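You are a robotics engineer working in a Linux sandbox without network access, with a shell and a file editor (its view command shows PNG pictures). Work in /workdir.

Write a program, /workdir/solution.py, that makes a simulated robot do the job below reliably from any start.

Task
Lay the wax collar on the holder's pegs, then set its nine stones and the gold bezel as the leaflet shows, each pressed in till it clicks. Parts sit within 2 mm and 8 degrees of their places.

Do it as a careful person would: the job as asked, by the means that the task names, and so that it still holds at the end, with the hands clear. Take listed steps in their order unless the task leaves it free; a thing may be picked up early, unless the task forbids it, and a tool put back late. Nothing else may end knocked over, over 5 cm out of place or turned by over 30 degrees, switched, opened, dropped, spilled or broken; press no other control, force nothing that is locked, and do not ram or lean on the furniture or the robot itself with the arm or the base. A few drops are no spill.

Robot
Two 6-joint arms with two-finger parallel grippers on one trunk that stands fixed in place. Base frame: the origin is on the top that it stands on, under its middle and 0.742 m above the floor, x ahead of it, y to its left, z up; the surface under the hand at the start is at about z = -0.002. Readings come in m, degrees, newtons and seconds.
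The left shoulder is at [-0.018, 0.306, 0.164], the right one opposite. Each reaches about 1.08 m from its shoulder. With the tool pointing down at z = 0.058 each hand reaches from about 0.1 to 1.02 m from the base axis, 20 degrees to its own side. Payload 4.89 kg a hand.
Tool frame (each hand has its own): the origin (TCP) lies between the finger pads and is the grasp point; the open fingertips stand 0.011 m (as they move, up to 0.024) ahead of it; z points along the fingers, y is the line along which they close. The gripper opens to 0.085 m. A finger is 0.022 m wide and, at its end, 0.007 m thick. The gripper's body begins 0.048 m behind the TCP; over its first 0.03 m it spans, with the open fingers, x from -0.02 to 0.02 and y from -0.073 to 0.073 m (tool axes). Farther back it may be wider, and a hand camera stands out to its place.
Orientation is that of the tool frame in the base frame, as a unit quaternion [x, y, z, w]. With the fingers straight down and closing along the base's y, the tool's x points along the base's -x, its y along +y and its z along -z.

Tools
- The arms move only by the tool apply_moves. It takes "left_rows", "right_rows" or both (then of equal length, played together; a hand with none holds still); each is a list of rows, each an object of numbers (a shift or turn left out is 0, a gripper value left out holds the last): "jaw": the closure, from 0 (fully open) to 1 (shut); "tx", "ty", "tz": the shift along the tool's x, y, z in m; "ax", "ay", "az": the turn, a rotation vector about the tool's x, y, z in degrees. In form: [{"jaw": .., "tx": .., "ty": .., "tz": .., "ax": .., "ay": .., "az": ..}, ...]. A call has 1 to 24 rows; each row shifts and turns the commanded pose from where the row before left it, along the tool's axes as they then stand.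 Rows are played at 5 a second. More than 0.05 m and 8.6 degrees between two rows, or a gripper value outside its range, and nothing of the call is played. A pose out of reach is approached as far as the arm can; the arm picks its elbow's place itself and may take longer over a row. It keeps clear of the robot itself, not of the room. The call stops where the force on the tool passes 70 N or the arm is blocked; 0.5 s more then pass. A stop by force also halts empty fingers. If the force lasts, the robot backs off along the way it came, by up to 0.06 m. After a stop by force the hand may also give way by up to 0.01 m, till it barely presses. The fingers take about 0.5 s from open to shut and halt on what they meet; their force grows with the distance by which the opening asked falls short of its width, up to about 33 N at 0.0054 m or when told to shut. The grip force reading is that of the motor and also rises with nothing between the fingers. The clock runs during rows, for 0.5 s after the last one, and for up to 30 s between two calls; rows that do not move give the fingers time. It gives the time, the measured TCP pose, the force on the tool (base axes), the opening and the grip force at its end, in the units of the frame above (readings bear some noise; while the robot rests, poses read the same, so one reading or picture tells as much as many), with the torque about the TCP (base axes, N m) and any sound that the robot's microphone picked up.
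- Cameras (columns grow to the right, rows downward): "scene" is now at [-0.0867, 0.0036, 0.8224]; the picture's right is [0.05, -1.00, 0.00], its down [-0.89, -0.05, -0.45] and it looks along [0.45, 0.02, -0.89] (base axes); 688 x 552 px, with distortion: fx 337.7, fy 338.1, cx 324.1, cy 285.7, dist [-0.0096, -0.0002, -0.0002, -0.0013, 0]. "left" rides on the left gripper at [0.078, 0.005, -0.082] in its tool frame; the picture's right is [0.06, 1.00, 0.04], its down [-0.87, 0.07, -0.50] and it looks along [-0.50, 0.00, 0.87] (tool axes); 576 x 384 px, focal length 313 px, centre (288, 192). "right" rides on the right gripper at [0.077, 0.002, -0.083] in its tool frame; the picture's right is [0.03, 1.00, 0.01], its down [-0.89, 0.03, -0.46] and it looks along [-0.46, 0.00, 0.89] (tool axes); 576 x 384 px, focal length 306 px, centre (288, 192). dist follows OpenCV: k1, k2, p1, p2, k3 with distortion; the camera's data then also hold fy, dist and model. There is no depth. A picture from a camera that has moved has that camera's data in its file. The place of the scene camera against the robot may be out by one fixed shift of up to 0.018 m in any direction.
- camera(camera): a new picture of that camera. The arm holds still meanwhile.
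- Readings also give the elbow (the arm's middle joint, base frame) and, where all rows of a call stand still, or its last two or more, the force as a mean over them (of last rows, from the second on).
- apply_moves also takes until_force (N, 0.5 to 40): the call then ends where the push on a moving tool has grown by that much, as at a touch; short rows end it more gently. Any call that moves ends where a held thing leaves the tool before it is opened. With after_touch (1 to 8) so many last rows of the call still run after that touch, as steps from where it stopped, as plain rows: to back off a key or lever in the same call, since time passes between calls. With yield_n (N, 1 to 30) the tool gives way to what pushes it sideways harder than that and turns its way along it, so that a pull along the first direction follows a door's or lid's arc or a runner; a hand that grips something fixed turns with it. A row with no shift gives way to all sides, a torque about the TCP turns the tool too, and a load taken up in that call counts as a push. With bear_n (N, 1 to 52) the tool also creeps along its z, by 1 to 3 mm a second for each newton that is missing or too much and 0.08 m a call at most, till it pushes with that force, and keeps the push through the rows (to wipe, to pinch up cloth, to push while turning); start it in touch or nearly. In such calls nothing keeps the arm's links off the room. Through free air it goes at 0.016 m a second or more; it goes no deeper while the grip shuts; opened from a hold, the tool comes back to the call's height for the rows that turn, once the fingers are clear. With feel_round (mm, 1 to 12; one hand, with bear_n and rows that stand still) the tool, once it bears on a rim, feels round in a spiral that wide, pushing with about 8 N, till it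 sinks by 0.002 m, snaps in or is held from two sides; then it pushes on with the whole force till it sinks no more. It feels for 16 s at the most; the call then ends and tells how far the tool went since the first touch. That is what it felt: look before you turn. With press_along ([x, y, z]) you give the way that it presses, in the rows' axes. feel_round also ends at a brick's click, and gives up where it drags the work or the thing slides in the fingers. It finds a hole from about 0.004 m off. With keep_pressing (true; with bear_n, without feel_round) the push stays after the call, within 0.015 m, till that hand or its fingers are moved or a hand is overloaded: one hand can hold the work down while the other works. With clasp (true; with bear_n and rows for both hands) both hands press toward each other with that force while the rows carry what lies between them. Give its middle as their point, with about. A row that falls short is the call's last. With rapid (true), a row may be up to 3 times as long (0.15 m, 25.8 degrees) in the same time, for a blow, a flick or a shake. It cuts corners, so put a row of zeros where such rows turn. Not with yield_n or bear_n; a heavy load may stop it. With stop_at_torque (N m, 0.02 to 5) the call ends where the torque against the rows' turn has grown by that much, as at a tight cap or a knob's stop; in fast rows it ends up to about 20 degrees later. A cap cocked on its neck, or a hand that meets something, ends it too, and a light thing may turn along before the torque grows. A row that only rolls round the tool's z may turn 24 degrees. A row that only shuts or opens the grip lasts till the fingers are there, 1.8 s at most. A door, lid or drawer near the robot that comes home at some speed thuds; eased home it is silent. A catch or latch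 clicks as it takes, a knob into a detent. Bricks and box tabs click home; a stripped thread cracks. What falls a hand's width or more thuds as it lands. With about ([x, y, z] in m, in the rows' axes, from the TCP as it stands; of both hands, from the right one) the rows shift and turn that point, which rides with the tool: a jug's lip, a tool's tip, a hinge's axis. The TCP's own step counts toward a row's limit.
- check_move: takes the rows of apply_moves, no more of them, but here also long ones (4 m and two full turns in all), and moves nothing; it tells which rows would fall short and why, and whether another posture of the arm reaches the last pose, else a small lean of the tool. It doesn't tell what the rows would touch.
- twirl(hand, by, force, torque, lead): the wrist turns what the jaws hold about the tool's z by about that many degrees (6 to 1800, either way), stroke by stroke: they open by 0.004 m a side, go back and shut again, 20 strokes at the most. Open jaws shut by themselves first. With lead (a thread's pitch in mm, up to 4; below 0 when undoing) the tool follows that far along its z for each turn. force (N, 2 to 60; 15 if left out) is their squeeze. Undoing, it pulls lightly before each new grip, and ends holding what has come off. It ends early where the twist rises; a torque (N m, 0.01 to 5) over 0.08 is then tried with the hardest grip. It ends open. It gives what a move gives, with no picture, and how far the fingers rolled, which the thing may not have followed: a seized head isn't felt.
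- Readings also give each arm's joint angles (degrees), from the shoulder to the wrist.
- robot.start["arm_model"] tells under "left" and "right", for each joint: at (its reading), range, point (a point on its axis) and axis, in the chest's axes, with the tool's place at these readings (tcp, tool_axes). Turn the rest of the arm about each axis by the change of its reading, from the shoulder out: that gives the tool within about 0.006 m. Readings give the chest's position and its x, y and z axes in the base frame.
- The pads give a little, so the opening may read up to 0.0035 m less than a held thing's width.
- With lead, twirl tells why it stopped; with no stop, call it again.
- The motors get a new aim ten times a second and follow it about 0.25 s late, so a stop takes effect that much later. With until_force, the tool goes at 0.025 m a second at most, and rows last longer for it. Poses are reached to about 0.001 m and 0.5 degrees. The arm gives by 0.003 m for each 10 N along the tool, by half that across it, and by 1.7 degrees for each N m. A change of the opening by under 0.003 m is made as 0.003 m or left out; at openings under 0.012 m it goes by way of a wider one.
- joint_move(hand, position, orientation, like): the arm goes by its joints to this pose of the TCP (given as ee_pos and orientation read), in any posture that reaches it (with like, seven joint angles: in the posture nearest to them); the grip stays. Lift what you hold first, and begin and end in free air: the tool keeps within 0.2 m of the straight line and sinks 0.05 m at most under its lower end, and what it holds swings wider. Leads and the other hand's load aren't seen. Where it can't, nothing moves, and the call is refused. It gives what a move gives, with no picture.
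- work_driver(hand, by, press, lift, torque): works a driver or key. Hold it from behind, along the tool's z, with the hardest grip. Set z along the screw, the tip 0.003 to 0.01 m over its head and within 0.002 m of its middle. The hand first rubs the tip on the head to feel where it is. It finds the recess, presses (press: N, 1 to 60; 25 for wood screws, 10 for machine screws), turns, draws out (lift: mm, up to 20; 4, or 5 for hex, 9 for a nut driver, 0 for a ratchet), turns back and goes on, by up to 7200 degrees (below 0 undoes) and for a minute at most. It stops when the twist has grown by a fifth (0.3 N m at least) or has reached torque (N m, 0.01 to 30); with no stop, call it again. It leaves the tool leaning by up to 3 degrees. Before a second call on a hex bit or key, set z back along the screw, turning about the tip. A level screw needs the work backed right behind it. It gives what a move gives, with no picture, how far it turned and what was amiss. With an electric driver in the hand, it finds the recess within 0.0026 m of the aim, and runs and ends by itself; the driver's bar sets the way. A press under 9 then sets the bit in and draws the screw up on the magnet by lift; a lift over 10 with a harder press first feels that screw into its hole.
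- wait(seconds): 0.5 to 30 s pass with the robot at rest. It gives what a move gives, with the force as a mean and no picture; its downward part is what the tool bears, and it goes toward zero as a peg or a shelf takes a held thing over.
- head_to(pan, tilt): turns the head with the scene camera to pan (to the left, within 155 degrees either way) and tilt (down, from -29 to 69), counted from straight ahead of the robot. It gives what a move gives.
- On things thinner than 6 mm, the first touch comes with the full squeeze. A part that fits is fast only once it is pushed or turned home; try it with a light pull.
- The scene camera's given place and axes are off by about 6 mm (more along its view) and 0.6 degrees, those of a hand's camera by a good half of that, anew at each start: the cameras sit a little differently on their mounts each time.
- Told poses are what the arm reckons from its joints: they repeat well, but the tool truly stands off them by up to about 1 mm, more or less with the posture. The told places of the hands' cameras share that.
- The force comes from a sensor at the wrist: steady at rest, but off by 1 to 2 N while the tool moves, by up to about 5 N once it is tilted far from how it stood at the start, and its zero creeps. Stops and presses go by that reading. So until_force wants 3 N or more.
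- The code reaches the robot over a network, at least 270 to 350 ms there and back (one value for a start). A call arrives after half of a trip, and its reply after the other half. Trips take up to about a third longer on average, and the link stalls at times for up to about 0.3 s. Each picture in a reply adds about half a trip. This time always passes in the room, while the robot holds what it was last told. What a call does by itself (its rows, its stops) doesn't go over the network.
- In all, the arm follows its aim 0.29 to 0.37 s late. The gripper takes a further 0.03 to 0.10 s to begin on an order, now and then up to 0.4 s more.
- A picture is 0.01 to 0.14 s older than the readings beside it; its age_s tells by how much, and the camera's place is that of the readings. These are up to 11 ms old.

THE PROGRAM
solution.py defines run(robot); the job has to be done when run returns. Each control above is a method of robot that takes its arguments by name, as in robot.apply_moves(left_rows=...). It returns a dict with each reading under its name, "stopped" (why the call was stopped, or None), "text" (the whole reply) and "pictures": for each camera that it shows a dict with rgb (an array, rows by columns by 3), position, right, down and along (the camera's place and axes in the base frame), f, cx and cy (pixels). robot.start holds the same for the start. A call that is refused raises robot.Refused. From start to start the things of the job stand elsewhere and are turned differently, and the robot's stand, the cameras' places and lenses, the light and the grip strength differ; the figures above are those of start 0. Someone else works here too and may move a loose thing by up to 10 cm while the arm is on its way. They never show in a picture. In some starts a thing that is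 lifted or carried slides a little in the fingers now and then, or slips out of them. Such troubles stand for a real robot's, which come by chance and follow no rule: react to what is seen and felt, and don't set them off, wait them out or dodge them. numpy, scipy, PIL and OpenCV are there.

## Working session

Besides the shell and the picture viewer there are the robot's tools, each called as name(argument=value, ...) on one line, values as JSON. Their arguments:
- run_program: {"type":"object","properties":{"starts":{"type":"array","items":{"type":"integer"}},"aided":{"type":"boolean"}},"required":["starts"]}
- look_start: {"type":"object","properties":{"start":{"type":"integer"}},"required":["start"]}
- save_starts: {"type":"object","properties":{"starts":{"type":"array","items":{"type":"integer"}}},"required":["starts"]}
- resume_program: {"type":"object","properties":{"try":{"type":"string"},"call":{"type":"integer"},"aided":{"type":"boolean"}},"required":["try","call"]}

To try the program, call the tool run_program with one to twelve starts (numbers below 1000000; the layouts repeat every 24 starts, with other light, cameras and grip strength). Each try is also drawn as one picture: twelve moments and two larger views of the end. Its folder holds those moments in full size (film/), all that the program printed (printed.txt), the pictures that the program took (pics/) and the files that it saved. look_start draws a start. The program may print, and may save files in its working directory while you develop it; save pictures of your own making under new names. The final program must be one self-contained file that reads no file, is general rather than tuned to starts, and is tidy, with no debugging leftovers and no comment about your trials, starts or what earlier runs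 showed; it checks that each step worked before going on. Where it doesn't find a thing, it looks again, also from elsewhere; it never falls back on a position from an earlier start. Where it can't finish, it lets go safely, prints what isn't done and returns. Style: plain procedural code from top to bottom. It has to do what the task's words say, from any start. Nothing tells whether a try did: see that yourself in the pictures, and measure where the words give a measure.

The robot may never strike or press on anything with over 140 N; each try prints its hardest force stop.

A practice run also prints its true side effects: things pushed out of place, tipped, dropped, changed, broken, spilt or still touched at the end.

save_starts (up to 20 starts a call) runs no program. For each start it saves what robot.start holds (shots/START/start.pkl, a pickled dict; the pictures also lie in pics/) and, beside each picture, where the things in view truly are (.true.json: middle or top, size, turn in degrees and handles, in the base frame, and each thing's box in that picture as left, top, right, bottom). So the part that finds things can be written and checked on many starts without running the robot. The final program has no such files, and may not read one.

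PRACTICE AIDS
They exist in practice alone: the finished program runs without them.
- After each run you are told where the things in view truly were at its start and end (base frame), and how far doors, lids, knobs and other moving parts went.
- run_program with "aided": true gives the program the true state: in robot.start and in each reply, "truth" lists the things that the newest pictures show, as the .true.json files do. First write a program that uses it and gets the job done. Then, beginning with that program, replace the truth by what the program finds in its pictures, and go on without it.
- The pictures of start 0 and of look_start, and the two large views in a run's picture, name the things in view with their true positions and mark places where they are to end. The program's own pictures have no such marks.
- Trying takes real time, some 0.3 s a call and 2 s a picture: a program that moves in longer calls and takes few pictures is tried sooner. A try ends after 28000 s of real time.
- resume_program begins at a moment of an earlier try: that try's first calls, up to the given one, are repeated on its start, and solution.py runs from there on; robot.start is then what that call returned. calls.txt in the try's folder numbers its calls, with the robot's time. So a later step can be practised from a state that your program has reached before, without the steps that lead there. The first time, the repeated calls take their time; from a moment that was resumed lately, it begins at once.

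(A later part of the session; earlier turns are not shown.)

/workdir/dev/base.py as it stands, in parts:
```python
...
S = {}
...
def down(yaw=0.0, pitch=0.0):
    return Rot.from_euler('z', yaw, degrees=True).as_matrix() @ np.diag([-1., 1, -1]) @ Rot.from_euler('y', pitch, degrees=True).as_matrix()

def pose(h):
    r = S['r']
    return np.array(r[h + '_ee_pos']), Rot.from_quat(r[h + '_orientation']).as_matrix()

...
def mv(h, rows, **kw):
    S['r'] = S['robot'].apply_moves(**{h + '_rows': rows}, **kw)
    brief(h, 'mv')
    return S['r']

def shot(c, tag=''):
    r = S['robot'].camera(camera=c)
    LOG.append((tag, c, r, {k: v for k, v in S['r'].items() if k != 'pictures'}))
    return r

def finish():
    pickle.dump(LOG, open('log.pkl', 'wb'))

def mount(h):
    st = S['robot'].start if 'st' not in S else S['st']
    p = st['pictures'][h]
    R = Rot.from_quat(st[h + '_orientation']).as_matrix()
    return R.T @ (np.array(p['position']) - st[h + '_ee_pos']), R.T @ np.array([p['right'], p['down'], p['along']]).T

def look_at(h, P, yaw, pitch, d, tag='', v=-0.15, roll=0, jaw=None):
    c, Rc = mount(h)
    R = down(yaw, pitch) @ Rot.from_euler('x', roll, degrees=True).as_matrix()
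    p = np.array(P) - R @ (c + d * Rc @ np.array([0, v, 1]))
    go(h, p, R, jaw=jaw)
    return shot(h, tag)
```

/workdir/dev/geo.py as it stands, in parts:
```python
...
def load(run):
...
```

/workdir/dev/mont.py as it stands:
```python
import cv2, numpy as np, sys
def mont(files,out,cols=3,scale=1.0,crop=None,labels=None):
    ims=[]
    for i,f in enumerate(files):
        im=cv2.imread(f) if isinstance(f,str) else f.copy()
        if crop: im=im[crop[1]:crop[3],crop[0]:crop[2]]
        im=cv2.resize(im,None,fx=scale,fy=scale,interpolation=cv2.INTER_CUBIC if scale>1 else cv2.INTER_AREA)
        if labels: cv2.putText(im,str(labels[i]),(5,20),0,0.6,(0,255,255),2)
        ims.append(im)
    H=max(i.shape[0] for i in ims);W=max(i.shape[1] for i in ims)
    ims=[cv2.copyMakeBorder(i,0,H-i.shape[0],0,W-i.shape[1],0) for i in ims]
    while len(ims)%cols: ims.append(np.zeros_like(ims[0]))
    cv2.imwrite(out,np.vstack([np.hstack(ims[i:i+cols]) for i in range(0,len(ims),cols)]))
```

View /workdir/view/a.png

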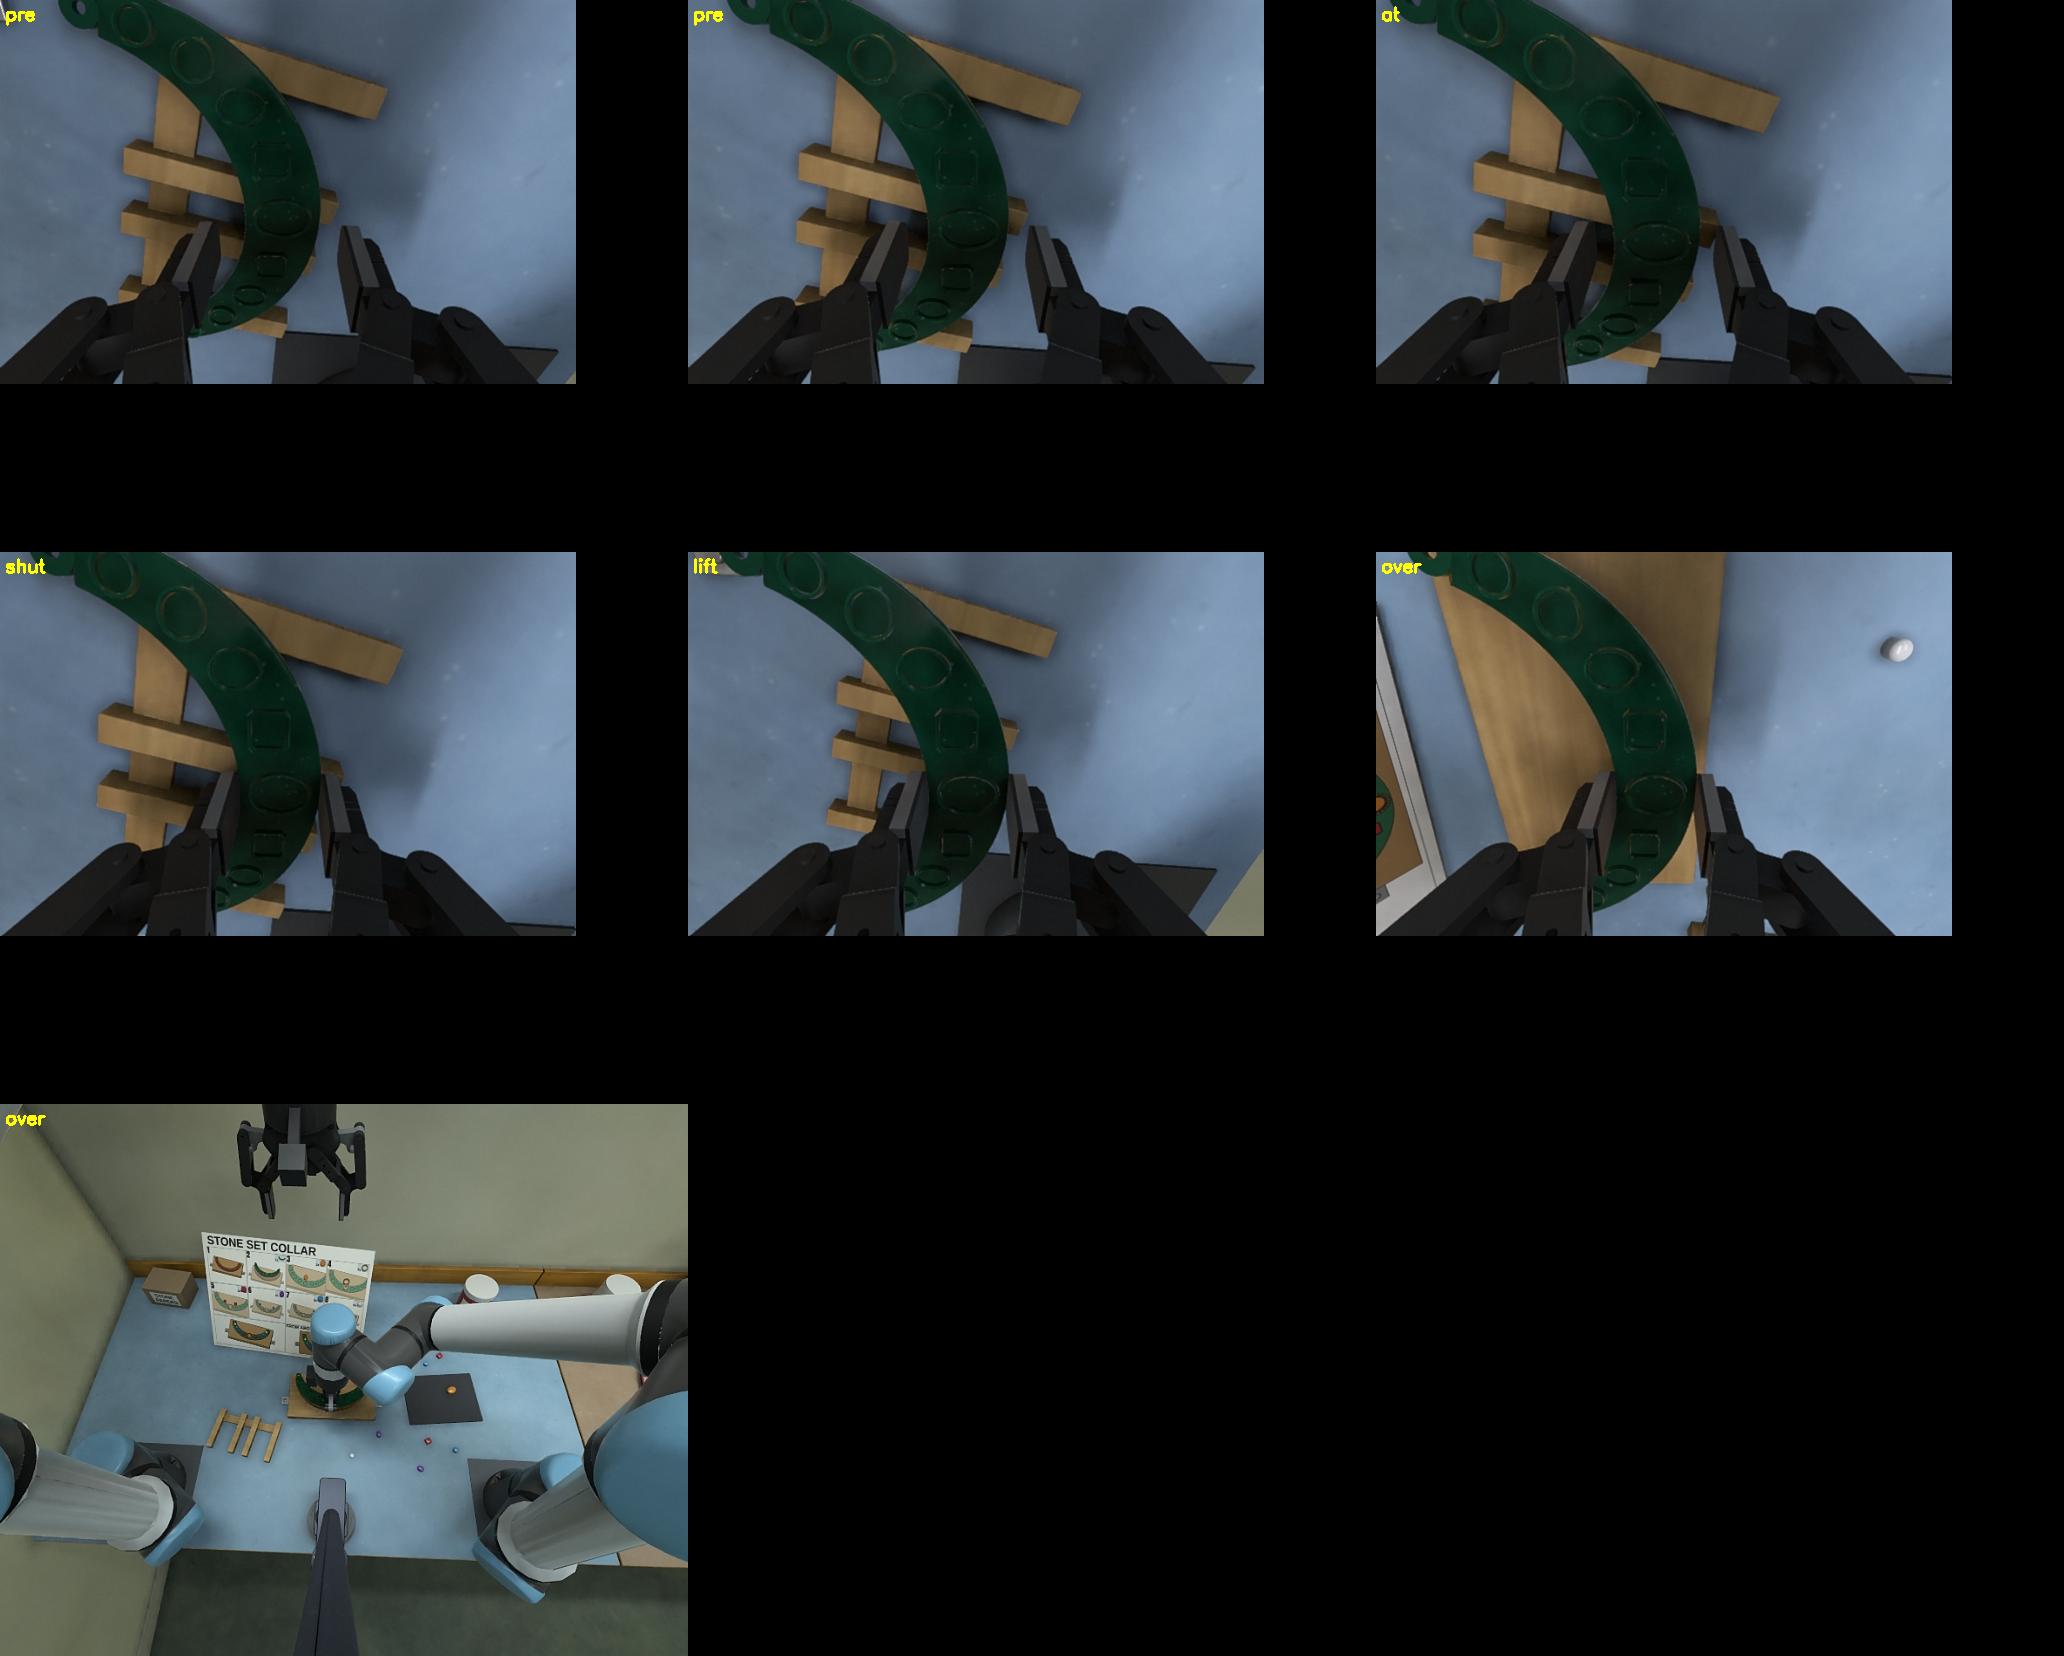

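```bash
cd /workdir && cat > dev/e2.py <<'EOF'

def run(robot):
    S['robot']=robot;h='right'
    S['r']=robot.wait(seconds=0.5)
    p0,R0=pose(h);c=np.zeros(6)
    def m(rows,**kw):
        S['r']=robot.apply_moves(right_rows=rows,**kw)
        for r in rows: c[:]+=[r.get(k,0) for k in('tx','ty','tz','ax','ay','az')]
        p,R=pose(h)
        print(len(rows),rows[0],kw,((R0.T@(p-p0)-c[:3])*1e3).round(1),(Rot.from_matrix(R0.T@R).as_rotvec(degrees=True)-c[3:]).round(1))
    for i in range(4): m([dict(tz=-.001)])
    for i in range(4): m([dict(tz=-.002)])
    for i in range(4): m([dict(tz=-.004)])
    for i in range(4): m([dict(tz=-.01)])
    for i in range(2): m([dict(tz=0)])
    for i in range(4): m([dict(tz=.001)]*10)
    for i in range(3): m([dict(tz=.005)],until_force=4)
    for i in range(2): m([dict(tx=.0003)])
    for i in range(2): m([dict(tx=-.0003)])
    for i in range(2): m([dict(az=.3)])
    for i in range(2): m([dict(az=-.3)])
    for i in range(4): m([dict(tz=-.0004)]*24)
EOF
cat dev/base.py dev/e2.py > solution.py
```

```text
(no output)
```

resume_program(try="009_start0", call=16, aided=true)

```text
start 0: the program ran to its end; ended at 94 s after 38 calls; force stops 0; side effects: collar model is still touched; picture: runs/010_start0/film.png
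truly, at the start (base frame, m): wax collar model middle [0.194, 0.22, 0.015], turned -87.0 degrees; large oval stone middle [0.338, -0.301, 0.01], turned 32.0 degrees; square stone middle [0.198, -0.231, 0.003], turned -154.0 degrees; square stone middle [0.449, -0.284, 0.003], turned -54.0 degrees; small oval stone middle [0.209, -0.11, 0.003], turned 107.0 degrees; small oval stone middle [0.128, -0.207, 0.003], turned -35.0 degrees; round stone middle [0.421, -0.243, 0.003], turned -153.0 degrees; small round stone middle [0.429, -0.12, 0.003], turned -3.0 degrees; beaded bezel middle [0.564, -0.302, 0.002], turned 96.0 degrees; leaflet middle [0.527, 0.138, 0.13], turned -97.0 degrees; shellac jar middle [0.619, -0.39, 0.049], turned -99.0 degrees; stone sorting board middle [0.318, -0.275, 0.001], turned -84.0 degrees
truly, at the end (base frame, m): wax collar model middle [0.302, 0.011, 0.106], turned -90.0 degrees; large oval stone middle [0.338, -0.301, 0.01], turned 32.0 degrees; square stone middle [0.198, -0.231, 0.003], turned -154.0 degrees; square stone middle [0.449, -0.284, 0.003], turned -54.0 degrees; small oval stone middle [0.209, -0.11, 0.003], turned 107.0 degrees; small oval stone middle [0.128, -0.207, 0.003], turned -35.0 degrees; round stone middle [0.178, -0.296, 0.003], turned 28.0 degrees; round stone middle [0.421, -0.243, 0.003], turned -153.0 degrees; small round stone middle [0.152, -0.044, 0.003], turned 163.0 degrees; small round stone middle [0.429, -0.12, 0.003], turned -3.0 degrees; beaded bezel middle [0.564, -0.302, 0.002], turned 96.0 degrees; model rest middle [0.191, 0.224, 0.005], turned -101.0 degrees; leaflet middle [0.527, 0.138, 0.13], turned -97.0 degrees; stone sorting board middle [0.318, -0.275, 0.001], turned -84.0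 degrees
1 {'tz': -0.001} {} [ 0.1  0.  -0.1] [0. 0. 0.]
1 {'tz': -0.001} {} [ 0.  -0.1 -0.1] [0. 0. 0.]
1 {'tz': -0.001} {} [ 0.1  0.  -0.4] [0. 0. 0.]
1 {'tz': -0.001} {} [ 0.3  0.1 -0.6] [0. 0. 0.]
1 {'tz': -0.002} {} [ 0.3  0.3 -0.5] [0. 0. 0.]
1 {'tz': -0.002} {} [ 0.3  0.1 -0.4] [0. 0. 0.]
1 {'tz': -0.002} {} [ 0.3  0.1 -0.2] [0. 0. 0.]
1 {'tz': -0.002} {} [ 0.2 -0.  -0.1] [0. 0. 0.]
1 {'tz': -0.004} {} [0.2 0.1 0. ] [0. 0. 0.]
1 {'tz': -0.004} {} [-0.   0.1 -0.1] [0. 0. 0.]
1 {'tz': -0.004} {} [ 0.1  0.  -0.3] [0. 0. 0.]
1 {'tz': -0.004} {} [-0.1  0.5 -0.3] [0. 0. 0.]
1 {'tz': -0.01} {} [ 0.1  0.3 -0.2] [0. 0. 0.]
1 {'tz': -0.01} {} [-0.   0.5 -0.6] [0. 0. 0.]
1 {'tz': -0.01} {} [ 0.4 -0.3 -0.4] [0. 0. 0.]
1 {'tz': -0.01} {} [ 0.4 -0.  -0.4] [0. 0. 0.]
1 {'tz': 0} {} [ 0.4 -0.  -0.4] [0. 0. 0.]
1 {'tz': 0} {} [ 0.4 -0.  -0.4] [0. 0. 0.]
10 {'tz': 0.001} {} [ 0.3  0.  -0.3] [0. 0. 0.]
10 {'tz': 0.001} {} [ 0.2 -0.2 -0.5] [0. 0. 0.]
10 {'tz': 0.001} {} [ 0.3 -0.1 -0.7] [0. 0. 0.]
10 {'tz': 0.001} {} [-0.2 -0.3 -0.6] [0. 0. 0.]
1 {'tz': 0.005} {'until_force': 4} [-0.   0.4 -0.5] [0. 0. 0.]
1 {'tz': 0.005} {'until_force': 4} [ 0.1  0.5 -0.4] [0. 0. 0.]
1 {'tz': 0.005} {'until_force': 4} [ 0.  -0.  -0.1] [0. 0. 0.]
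1 {'tx': 0.0003} {} [-0.3  0.1 -0.2] [0. 0. 0.]
1 {'tx': 0.0003} {} [ 0.4 -0.1 -0.1] [0. 0. 0.]
1 {'tx': -0.0003} {} [ 0.7 -0.1 -0.1] [0. 0. 0.]
1 {'tx': -0.0003} {} [ 1.  -0.1 -0.1] [0. 0. 0.]
1 {'az': 0.3} {} [ 1.  -0.1 -0.1] [ 0.   0.  -0.3]
1 {'az': 0.3} {} [-0.2 -0.   0.3] [-0. -0. -0.]
1 {'az': -0.3} {} [-0.1 -0.   0.3] [-0.  -0.   0.3]
1 {'az': -0.3} {} [-0.1 -0.  -0.4] [0. 0. 0.]
24 {'tz': -0.0004} {} [-0.1  0.1 -0.1] [0. 0. 0.]
24 {'tz': -0.0004} {} [-0.1  0.2  0. ] [0. 0. 0.]
24 {'tz': -0.0004} {} [-0.1 -0.2 -0.2] [0. 0. 0.]
24 {'tz': -0.0004} {} [ 0.2 -0.4 -0.3] [0. 0. 0.]
```

```bash
cd /workdir && cat > dev/e2.py <<'EOF'

def run(robot):
    S['robot']=robot;h='right'
    S['r']=robot.wait(seconds=0.5)
    p0,R0=pose(h);C=[p0.copy(),R0.copy()]
    def m(rows,**kw):
        S['r']=robot.apply_moves(right_rows=rows,**kw)
        for r in rows:
            c=np.array([r.get(k,0) for k in('tx','ty','tz','ax','ay','az')],float)
            C[0]=C[0]+C[1]@c[:3];C[1]=C[1]@Rot.from_rotvec(c[3:],degrees=True).as_matrix()
        p,R=pose(h)
        S['r']=robot.wait(seconds=1.5);p2,R2=pose(h)
        e=lambda R:Rot.from_matrix(R@np.diag([-1,1,-1])).as_euler('ZYX',degrees=True).round(2)
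        print(len(rows),rows[0],(C[0]*1e3).round(1),p*1e3,p2*1e3,e(C[1]),e(R2))
    for i in range(4): m([dict(tz=-.0013)])
    for i in range(3): m([dict(tz=-.0104)])
    for i in range(8): m([dict(tx=.0003)])
    for i in range(8): m([dict(tx=-.0003)])
    for i in range(6): m([dict(az=.2)])
    for i in range(6): m([dict(ax=.2)])
    for i in range(5): m([dict(tx=.005),dict(tx=-.0048)])
EOF
cat dev/base.py dev/e2.py > solution.py
```

```text
(no output)
```

resume_program(try="009_start0", call=16, aided=true)

```text
start 0: the program ran to its end; ended at 165 s after 81 calls; force stops 0; side effects: collar model is still touched; picture: runs/011_start0/film.png
truly, at the start (base frame, m): wax collar model middle [0.194, 0.22, 0.015], turned -87.0 degrees; large oval stone middle [0.338, -0.301, 0.01], turned 32.0 degrees; square stone middle [0.198, -0.231, 0.003], turned -154.0 degrees; square stone middle [0.449, -0.284, 0.003], turned -54.0 degrees; small oval stone middle [0.209, -0.11, 0.003], turned 107.0 degrees; small oval stone middle [0.128, -0.207, 0.003], turned -35.0 degrees; round stone middle [0.421, -0.243, 0.003], turned -153.0 degrees; small round stone middle [0.429, -0.12, 0.003], turned -3.0 degrees; beaded bezel middle [0.564, -0.302, 0.002], turned 96.0 degrees; leaflet middle [0.527, 0.138, 0.13], turned -97.0 degrees; shellac jar middle [0.619, -0.39, 0.049], turned -99.0 degrees; stone sorting board middle [0.318, -0.275, 0.001], turned -84.0 degrees
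truly, at the end (base frame, m): wax collar model middle [0.302, 0.01, 0.091], turned -90.0 degrees; large oval stone middle [0.338, -0.301, 0.01], turned 32.0 degrees; square stone middle [0.198, -0.231, 0.003], turned -154.0 degrees; square stone middle [0.449, -0.284, 0.003], turned -54.0 degrees; small oval stone middle [0.209, -0.11, 0.003], turned 107.0 degrees; small oval stone middle [0.128, -0.207, 0.003], turned -35.0 degrees; round stone middle [0.178, -0.296, 0.003], turned 28.0 degrees; round stone middle [0.421, -0.243, 0.003], turned -153.0 degrees; small round stone middle [0.152, -0.044, 0.003], turned 163.0 degrees; small round stone middle [0.429, -0.12, 0.003], turned -3.0 degrees; beaded bezel middle [0.564, -0.302, 0.002], turned 96.0 degrees; model rest middle [0.191, 0.224, 0.005], turned -101.0 degrees; leaflet middle [0.527, 0.138, 0.13], turned -97.0 degrees; stone sorting board middle [0.318, -0.275, 0.001], turned -84.0 degrees
[270.7  10.5 111.2] [90.4  -0.    0.32] [90.4  -0.    0.32]
1 {'tx': -0.0003} [271.2  11.3 110.9] [270.7  10.5 111.2] [270.7  10.5 111.2] [90.4  -0.    0.32] [90.4  -0.    0.32]
1 {'tx': -0.0003} [271.2  11.6 110.9] [271.6  11.5 110.8] [271.6  11.5 110.8] [90.4  -0.    0.32] [90.4  -0.    0.32]
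1 {'tx': -0.0003} [271.2  11.9 110.9] [271.6  11.5 110.8] [271.6  11.5 110.8] [90.4  -0.    0.32] [90.4  -0.    0.32]
1 {'az': 0.2} [271.2  11.9 110.9] [271.6  11.5 110.8] [271.6  11.5 110.8] [90.2  -0.    0.32] [90.4  -0.    0.32]
1 {'az': 0.2} [271.2  11.9 110.9] [271.6  11.5 110.7] [271.6  11.5 110.7] [90.    0.    0.32] [89.84  0.    0.32]
1 {'az': 0.2} [271.2  11.9 110.9] [271.6  11.5 110.7] [271.6  11.5 110.7] [89.8   0.    0.32] [89.84  0.    0.32]
1 {'az': 0.2} [271.2  11.9 110.9] [271.6  11.5 110.7] [271.6  11.5 110.7] [89.6   0.    0.32] [89.84  0.    0.32]
1 {'az': 0.2} [271.2  11.9 110.9] [271.6  11.5 110.5] [271.6  11.5 110.6] [89.4   0.    0.32] [89.35  0.    0.32]
1 {'az': 0.2} [271.2  11.9 110.9] [271.6  11.5 110.6] [271.6  11.5 110.6] [8.92e+01 1.00e-02 3.20e-01] [89.35  0.    0.32]
1 {'ax': 0.2} [271.2  11.9 110.9] [271.6  11.5 110.6] [271.6  11.5 110.6] [8.92e+01 1.00e-02 1.20e-01] [89.35  0.    0.32]
1 {'ax': 0.2} [271.2  11.9 110.9] [271.6  11.6 111.7] [271.6  11.6 111.6] [ 8.92e+01  1.00e-02 -8.00e-02] [89.35 -0.   -0.16]
1 {'ax': 0.2} [271.2  11.9 110.9] [271.6  11.6 111.6] [271.6  11.6 111.6] [ 8.92e+01  1.00e-02 -2.80e-01] [89.35 -0.   -0.16]
1 {'ax': 0.2} [271.2  11.9 110.9] [271.6  11.6 111.6] [271.5  11.6 111.5] [ 8.92e+01  1.00e-02 -4.80e-01] [89.35 -0.   -0.65]
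1 {'ax': 0.2} [271.2  11.9 110.9] [271.5  11.6 111.6] [271.5  11.6 111.5] [ 8.92e+01  1.00e-02 -6.80e-01] [89.35 -0.   -0.65]
1 {'ax': 0.2} [271.2  11.9 110.9] [271.5  11.6 111.5] [271.5  11.6 111.5] [ 8.92e+01  1.00e-02 -8.80e-01] [89.35 -0.   -0.65]
2 {'tx': 0.005} [271.2  11.7 110.9] [271.5  11.4 111.3] [271.5  11.4 111.3] [ 8.92e+01  1.00e-02 -8.80e-01] [89.35 -0.   -0.65]
2 {'tx': 0.005} [271.2  11.5 110.9] [271.4  11.3 111.1] [271.4  11.5 111.1] [ 8.92e+01  1.00e-02 -8.80e-01] [89.35 -0.   -0.65]
2 {'tx': 0.005} [271.2  11.3 110.9] [271.   11.1 110.8] [271.   11.1 110.8] [ 8.92e+01  1.00e-02 -8.80e-01] [89.35 -0.   -0.65]
2 {'tx': 0.005} [271.2  11.1 110.9] [271.   11.  111.4] [271.   11.  111.3] [ 8.92e+01  1.00e-02 -8.80e-01] [89.35 -0.   -0.65]
2 {'tx': 0.005} [271.2  10.9 110.9] [271.3  10.3 111.2] [271.3  10.3 111.1] [ 8.92e+01  1.00e-02 -8.80e-01] [89.35 -0.   -0.65]
```

```bash
cd /workdir && head -16 runs/011_start0/printed.txt
```

```text
1 {'tz': -0.0013} [271.   11.9  75.8] [271.   11.8  76.2] [271.   11.8  76.2] [90.4  -0.    0.32] [90.4  -0.    0.32]
1 {'tz': -0.0013} [271.   11.9  77.1] [271.   11.8  77.1] [271.1  11.8  77.1] [90.4  -0.    0.32] [90.4  -0.    0.32]
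1 {'tz': -0.0013} [271.   11.9  78.4] [270.7  11.6  78.8] [270.7  11.6  78.8] [90.4  -0.    0.32] [90.4  -0.    0.32]
1 {'tz': -0.0013} [271.   11.9  79.7] [271.   11.6  80.2] [271.   11.6  80.3] [90.4  -0.    0.32] [90.4  -0.    0.32]
1 {'tz': -0.0104} [271.1  11.9  90.1] [270.9  11.6  90.4] [270.9  11.6  90.3] [90.4  -0.    0.32] [90.4  -0.    0.32]
1 {'tz': -0.0104} [271.1  11.9 100.5] [270.8  11.5 100.8] [270.8  11.5 100.8] [90.4  -0.    0.32] [90.4  -0.    0.32]
1 {'tz': -0.0104} [271.2  11.9 110.9] [270.4  11.4 111.3] [270.6  11.6 111.3] [90.4  -0.    0.32] [90.4  -0.    0.32]
1 {'tx': 0.0003} [271.2  11.6 110.9] [270.6  11.6 111.3] [270.6  11.6 111.3] [90.4  -0.    0.32] [90.4  -0.    0.32]
1 {'tx': 0.0003} [271.2  11.3 110.9] [270.6  11.6 111.3] [270.6  11.6 111.3] [90.4  -0.    0.32] [90.4  -0.    0.32]
1 {'tx': 0.0003} [271.2  11.  110.9] [270.8  10.7 111.5] [270.8  10.7 111.5] [90.4  -0.    0.32] [90.4  -0.    0.32]
1 {'tx': 0.0003} [271.2  10.7 110.9] [270.8  10.7 111.5] [270.8  10.7 111.5] [90.4  -0.    0.32] [90.4  -0.    0.32]
1 {'tx': 0.0003} [271.2  10.4 110.9] [270.8  10.7 111.5] [270.8  10.7 111.5] [90.4  -0.    0.32] [90.4  -0.    0.32]
1 {'tx': 0.0003} [271.2  10.1 110.9] [270.9   9.6 111.3] [270.9   9.6 111.3] [90.4  -0.    0.32] [90.4  -0.    0.32]
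1 {'tx': 0.0003} [271.2   9.8 110.9] [270.9   9.6 111.3] [270.9   9.6 111.3] [90.4  -0.    0.32] [90.4  -0.    0.32]
1 {'tx': 0.0003} [271.2   9.5 110.9] [270.9   9.6 111.3] [270.9   9.6 111.3] [90.4  -0.    0.32] [90.4  -0.    0.32]
1 {'tx': -0.0003} [271.2   9.8 110.9] [270.9   9.6 111.3] [270.9   9.6 111.3] [90.4  -0.    0.32] [90.4  -0.    0.32]
```

```bash
cd /workdir && cat > dev/e3.py <<'EOF'

def W(pose,P):
    return (Rot.from_euler('z',pose[3],degrees=True).apply(P)+pose[:3])*1e-3
COL=np.array([251.7,224.0,15.4,-86.4]);HOL=np.array([359.7,12.7,25.7,-89.27])
def J(op): return 1-op/0.0853
KEYS=set()
def brief(h,tag=''):
    r=S['r'];p,R=pose(h)
    if not KEYS: KEYS.update(r)
    print(tag,(p*1e3).round(1),Rot.from_matrix(R@np.diag([-1,1,-1])).as_euler('ZYX',degrees=True).round(1),'F',r[h+'_ft_force'],'T',r[h+'_wrist_torque'],'op',r[h+'_opening'],r[h+'_gripper_force'],r['stopped'],{k:r[k] for k in r if k not in KEYS},r['text'].split('clock')[0][:300])
def run(robot):
    S['robot']=robot;h='right';S['r']=robot.wait(seconds=.5);brief(h)
    g=W(HOL,[0,-88.5,4]);R=down(HOL[3]+180,0)
    mv(h,[dict(tz=.008)],until_force=4);shot(h,'a')
    for i in range(11):
        r=mv(h,[dict(tz=.002)],until_force=4)
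        if i%3==0: shot(h,'d%d'%i)
        if r['stopped']: break
    shot(h,'touch')
    mv(h,[{}]*5,bear_n=15)
    shot(h,'bear')
    mv(h,[dict(jaw=J(.05))])
    mv(h,[dict(tz=-.02)]*2);shot(h,'up')
    look_at(h,W(HOL,[0,-50,0]),0,15,.2,'look',v=-.25,jaw=0)
    look_at(h,W(HOL,[87,-13,0]),0,-10,.15,'look',v=-.25,jaw=0)
    finish()
EOF
cat dev/base.py dev/e3.py > solution.py
```

```text
(no output)
```

resume_program(try="009_start0", call=16, aided=true)

```text
start 0: the program crashed; ended at 42 s after 17 calls; force stops 0; side effects: none; picture: runs/012_start0/film.png
truly, at the start (base frame, m): wax collar model middle [0.194, 0.22, 0.015], turned -87.0 degrees; large oval stone middle [0.338, -0.301, 0.01], turned 32.0 degrees; square stone middle [0.198, -0.231, 0.003], turned -154.0 degrees; square stone middle [0.449, -0.284, 0.003], turned -54.0 degrees; small oval stone middle [0.209, -0.11, 0.003], turned 107.0 degrees; small oval stone middle [0.128, -0.207, 0.003], turned -35.0 degrees; round stone middle [0.421, -0.243, 0.003], turned -153.0 degrees; small round stone middle [0.429, -0.12, 0.003], turned -3.0 degrees; beaded bezel middle [0.564, -0.302, 0.002], turned 96.0 degrees; leaflet middle [0.527, 0.138, 0.13], turned -97.0 degrees; shellac jar middle [0.619, -0.39, 0.049], turned -99.0 degrees; stone sorting board middle [0.318, -0.275, 0.001], turned -84.0 degrees
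truly, at the end (base frame, m): wax collar model middle [0.303, 0.012, 0.033], turned -90.0 degrees; large oval stone middle [0.338, -0.301, 0.01], turned 32.0 degrees; square stone middle [0.198, -0.231, 0.003], turned -154.0 degrees; square stone middle [0.449, -0.284, 0.003], turned -54.0 degrees; small oval stone middle [0.209, -0.11, 0.003], turned 107.0 degrees; small oval stone middle [0.128, -0.207, 0.003], turned -35.0 degrees; round stone middle [0.178, -0.296, 0.003], turned 28.0 degrees; round stone middle [0.421, -0.243, 0.003], turned -153.0 degrees; small round stone middle [0.152, -0.044, 0.003], turned 163.0 degrees; small round stone middle [0.429, -0.12, 0.003], turned -3.0 degrees; beaded bezel middle [0.564, -0.302, 0.002], turned 96.0 degrees; model rest middle [0.191, 0.224, 0.005], turned -101.0 degrees; leaflet middle [0.527, 0.138, 0.13], turned -97.0 degrees; stone sorting board middle [0.318, -0.275, 0.001], turned -84.0 degrees
urn about the tool's z of": [210.0, -130.0]} 
mv [270.8  11.6  64.9] [90.4 -0.   0.3] F [0.1, -0.5, -0.2] T [0.08, 0.03, 0.02] op 0.036 27.3 None {"right joints allow a turn about the tool's z of": [210.0, -130.0]} 
mv [271.   11.8  62.7] [90.4 -0.   0.3] F [0.5, -0.8, -0.1] T [0.1, 0.08, 0.01] op 0.036 27.0 None {"right joints allow a turn about the tool's z of": [210.0, -130.0]} 
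mv [270.9  11.6  60.7] [90.4 -0.   0.3] F [0.6, -0.5, 0.6] T [0.08, 0.1, 0.01] op 0.036 27.2 None {"right joints allow a turn about the tool's z of": [210.0, -130.0]} 
mv [271.1  11.8  59.6] [90.4 -0.3 -0. ] F [0.4, -0.5, 2.7] T [0.25, -0.07, 0.01] op 0.036 27.3 None {"right joints allow a turn about the tool's z of": [210.0, -130.0]} 
mv [271.2  11.8  59.2] [90.4 -0.3 -0.3] F [-0.5, -0.8, 4.7] T [0.21, -0.28, -0.01] op 0.036 27.8 None {"right joints allow a turn about the tool's z of": [210.0, -130.0]} 
mv [271.8  12.1  58.8] [90.4 -0.2 -0.4] F [0.4, -0.7, 1.4] T [0.16, -0.05, 0.01] op 0.036 26.5 stopped in row 1 (right hand): the force on the tool changed by as much as was asked; the commanded pose now lies on the row's line, as far along as the tool got {"right joints allow a turn about the tool's z of": [210.0, -130.0], 'stopped in row 1 (right hand)': "the force on the tool changed by as much as was asked; the commanded pose now lies on the row's line, as far along as the tool got"} 
mv [271.4  12.1  54. ] [90.3  0.  -1.1] F [-0.6, 0.1, 9.2] T [0.16, -0.62, -0.06] op 0.036 27.7 None {"right joints allow a turn about the tool's z of": [210.0, -130.0]} 
mv [271.2  12.   53.8] [90.3  0.  -1.1] F [0.4, -0.5, 0.4] T [0.06, 0.05, 0.02] op 0.0496 0.1 None {"right joints allow a turn about the tool's z of": [210.0, -130.0]} 
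mv [270.5  11.4  90.5] [90.3 -0.   0.3] F [0.7, -0.1, 0.1] T [0.0, 0.11, 0.0] op 0.0496 0.1 None {"right joints allow a turn about the tool's z of": [210.0, -130.0]} 
Traceback (most recent call last):
  File "solution.py", line 88, in run
    look_at(h,W(HOL,[0,-50,0]),0,15,.2,'look',v=-.25,jaw=0)
    ~~~~~~~^^^^^^^^^^^^^^^^^^^^^^^^^^^^^^^^^^^^^^^^^^^^^^^^
  File "solution.py", line 60, in look_at
    c, Rc = mount(h)
            ~~~~~^^^
  File "solution.py", line 55, in mount
    p = st['pictures'][h]
        ~~~~~~~~~~~~~~^^^
KeyError: 'right'
```

```bash
cd /workdir/dev && cat > show.py <<'EOF'
import sys
from geo import *
V=[v for v in load(sys.argv[1]) if v['h']!='scene']
if len(sys.argv)>2: V=eval('V[%s]'%sys.argv[2])
crop=eval(sys.argv[3]) if len(sys.argv)>3 else None
mont([v['rgb'][...,::-1] for v in V],'../view/a.png',int(sys.argv[5]) if len(sys.argv)>5 else 3,float(sys.argv[4]) if len(sys.argv)>4 else 1.0,crop=crop,labels=[v['tag'] for v in V])
EOF
python show.py 012_start0
```

```text
Traceback (most recent call last):
  File "/workdir/dev/show.py", line 3, in <module>
    V=[v for v in load(sys.argv[1]) if v['h']!='scene']
                  ~~~~^^^^^^^^^^^^^
  File "/workdir/dev/geo.py", line 5, in load
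    L=pickle.load(open(f'/workdir/runs/{run}/log.pkl','rb'))
                  ~~~~^^^^^^^^^^^^^^^^^^^^^^^^^^^^^^^^^^^^^
FileNotFoundError: [Errno 2] No such file or directory: '/workdir/runs/012_start0/log.pkl'
```

View /workdir/view/a.png

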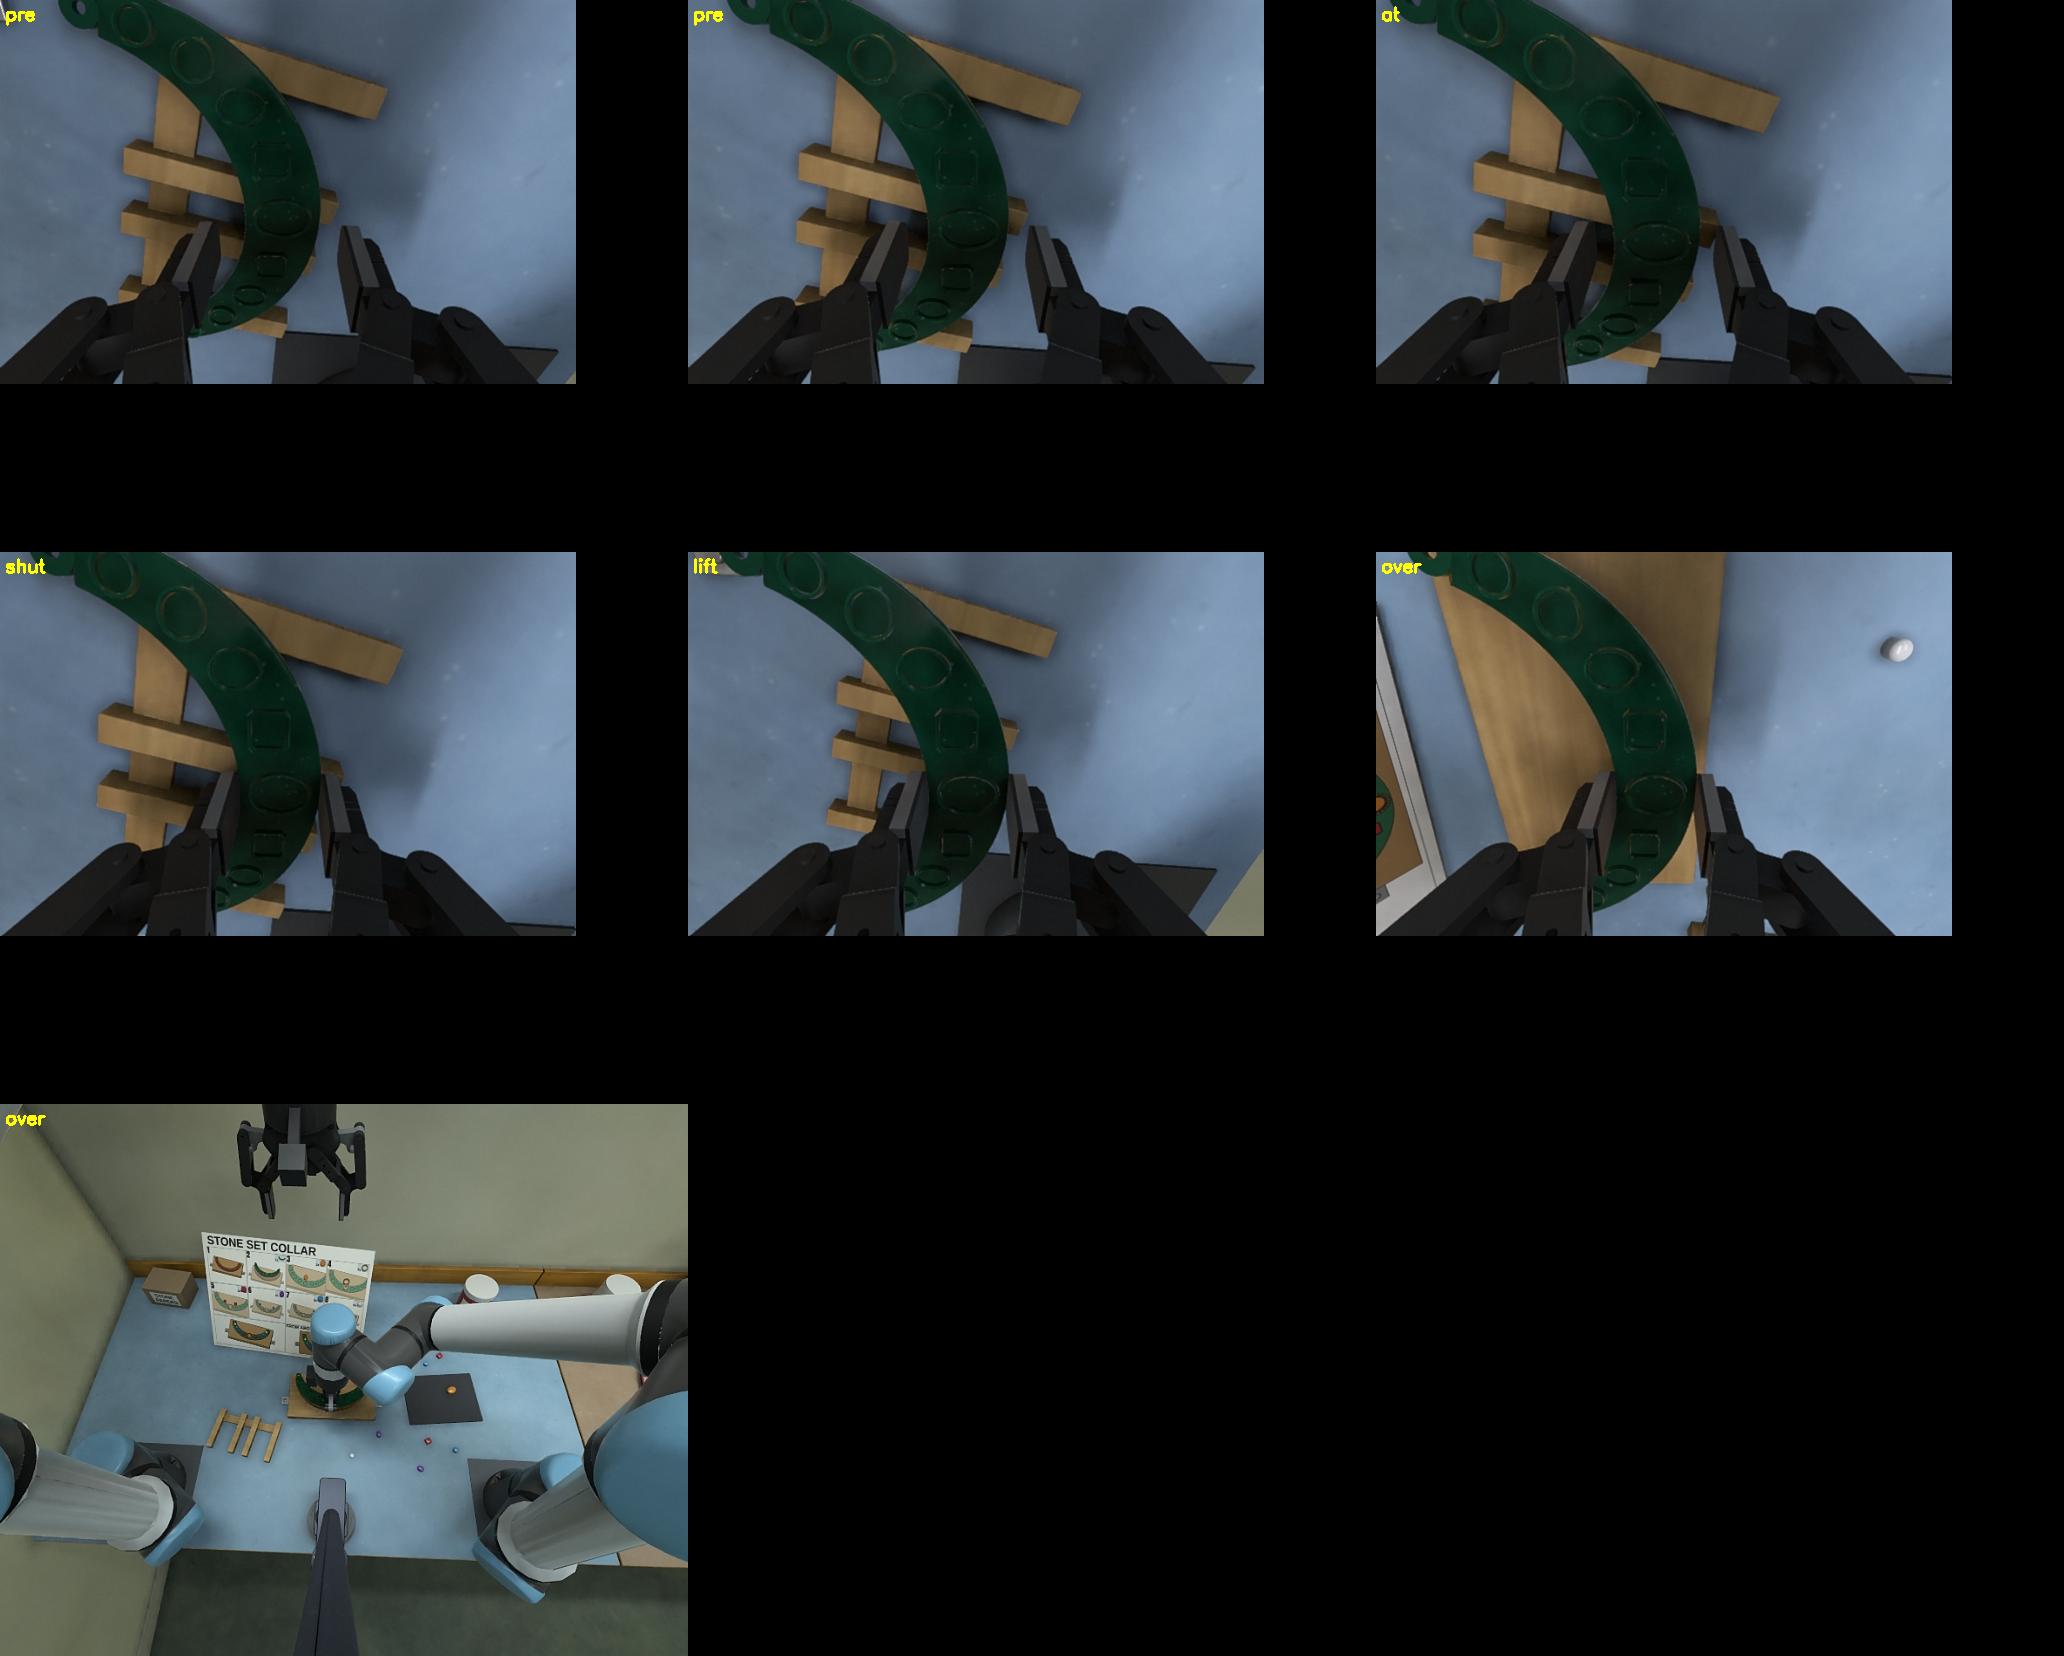

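```bash
cd /workdir && python - <<'EOF'
s=open('dev/e3.py').read()
head=s[:s.index('def run')]+'''
def mount(h):
    return np.array([0.077,0.002,-0.083]),np.array([[0.03,1,0.01],[-0.89,0.03,-0.46],[-0.46,0,0.89]]).T
'''
head=head.replace("if k not in KEYS}","if k not in KEYS and 'allow' not in k and 'stopped' not in k}").replace("r['stopped'],{","(r['stopped'] or '')[:70],{")
open('dev/eh.py','w').write(head)
EOF
cat > dev/e4.py <<'EOF'
def run(robot):
    S['robot']=robot;h='right';S['r']=robot.wait(seconds=.5);brief(h)
    look_at(h,W(HOL,[0,-50,0]),0,15,.22,'look',v=-.25,jaw=0)
    for sx in(87,-87):
        look_at(h,W(HOL,[sx,-13,8]),0,-30,.13,'look',v=-.1,jaw=0)
        look_at(h,W(HOL,[sx,-13,8]),0,20,.15,'look',v=-.1,jaw=0)
    finish()
EOF
cat dev/base.py dev/eh.py dev/e4.py > solution.py; tail -3 runs/012_start0/calls.txt
```

```text
31 39.7 s apply_moves
32 41.0 s apply_moves
33 41.4 s camera
```

resume_program(try="012_start0", call=32, aided=true)

```text
start 0: the program ran to its end; ended at 58 s after 11 calls; force stops 0; side effects: none; picture: runs/013_start0/film.png
truly, at the start (base frame, m): wax collar model middle [0.194, 0.22, 0.015], turned -87.0 degrees; large oval stone middle [0.338, -0.301, 0.01], turned 32.0 degrees; square stone middle [0.198, -0.231, 0.003], turned -154.0 degrees; square stone middle [0.449, -0.284, 0.003], turned -54.0 degrees; small oval stone middle [0.209, -0.11, 0.003], turned 107.0 degrees; small oval stone middle [0.128, -0.207, 0.003], turned -35.0 degrees; round stone middle [0.421, -0.243, 0.003], turned -153.0 degrees; small round stone middle [0.429, -0.12, 0.003], turned -3.0 degrees; beaded bezel middle [0.564, -0.302, 0.002], turned 96.0 degrees; leaflet middle [0.527, 0.138, 0.13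], turned -97.0 degrees; shellac jar middle [0.619, -0.39, 0.049], turned -99.0 degrees; stone sorting board middle [0.318, -0.275, 0.001], turned -84.0 degrees
truly, at the end (base frame, m): wax collar model middle [0.303, 0.012, 0.033], turned -90.0 degrees; square stone middle [0.198, -0.231, 0.003], turned -154.0 degrees; square stone middle [0.449, -0.284, 0.003], turned -54.0 degrees; small oval stone middle [0.209, -0.11, 0.003], turned 107.0 degrees; small oval stone middle [0.128, -0.207, 0.003], turned -35.0 degrees; round stone middle [0.178, -0.296, 0.003], turned 28.0 degrees; round stone middle [0.421, -0.243, 0.003], turned -153.0 degrees; small round stone middle [0.429, -0.12, 0.003], turned -3.0 degrees; beaded bezel middle [0.564, -0.302, 0.002], turned 96.0 degrees; leaflet middle [0.527, 0.138, 0.13], turned -97.0 degrees; model rest middle [0.191, 0.224, 0.005], turned -101.0 degrees; stone sorting board middle [0.318, -0.275, 0.001], turned -84.0 degrees
 [270.7  11.9  90. ] [90.3 -0.   0.3] F [0.4, 0.1, 0.1] T [-0.01, 0.06, 0.0] op 0.0496 0.0  {} 
go [0.3694 0.0117 0.1527] [369.7  12.1 153. ] [ 0.1 14.9 -0.5] F [0.0, -0.8, 0.0] T [0.11, 0.02, -0.03] op 0.0853 0.0  {} 
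go [ 0.3534 -0.0761  0.0816] [353.3 -76.   81.8] [  0.2 -30.    0.3] F [0.2, 0.1, 0.6] T [-0.05, 0.06, -0.01] op 0.0853 0.1  {} 
go [ 0.3875 -0.076   0.0803] [387.  -76.4  80.5] [-0.4 20.2 -0.1] F [0.2, 0.1, 0.0] T [-0.02, 0.04, 0.03] op 0.0853 0.0  {} 
go [0.3512 0.0979 0.0816] [351.   98.5  81.1] [ -0.2 -30.1   0.2] F [-0.1, -0.4, -0.2] T [0.03, -0.06, 0.02] op 0.0853 0.1  {} 
go [0.3853 0.098  0.0803] [385.6  98.   81. ] [ 0. 20.  0.] F [0.1, -0.4, 0.0] T [0.06, 0.03, -0.01] op 0.0853 0.2  {}
```

```bash
cd /workdir/dev && python show.py 013_start0
```

```text
(no output)
```

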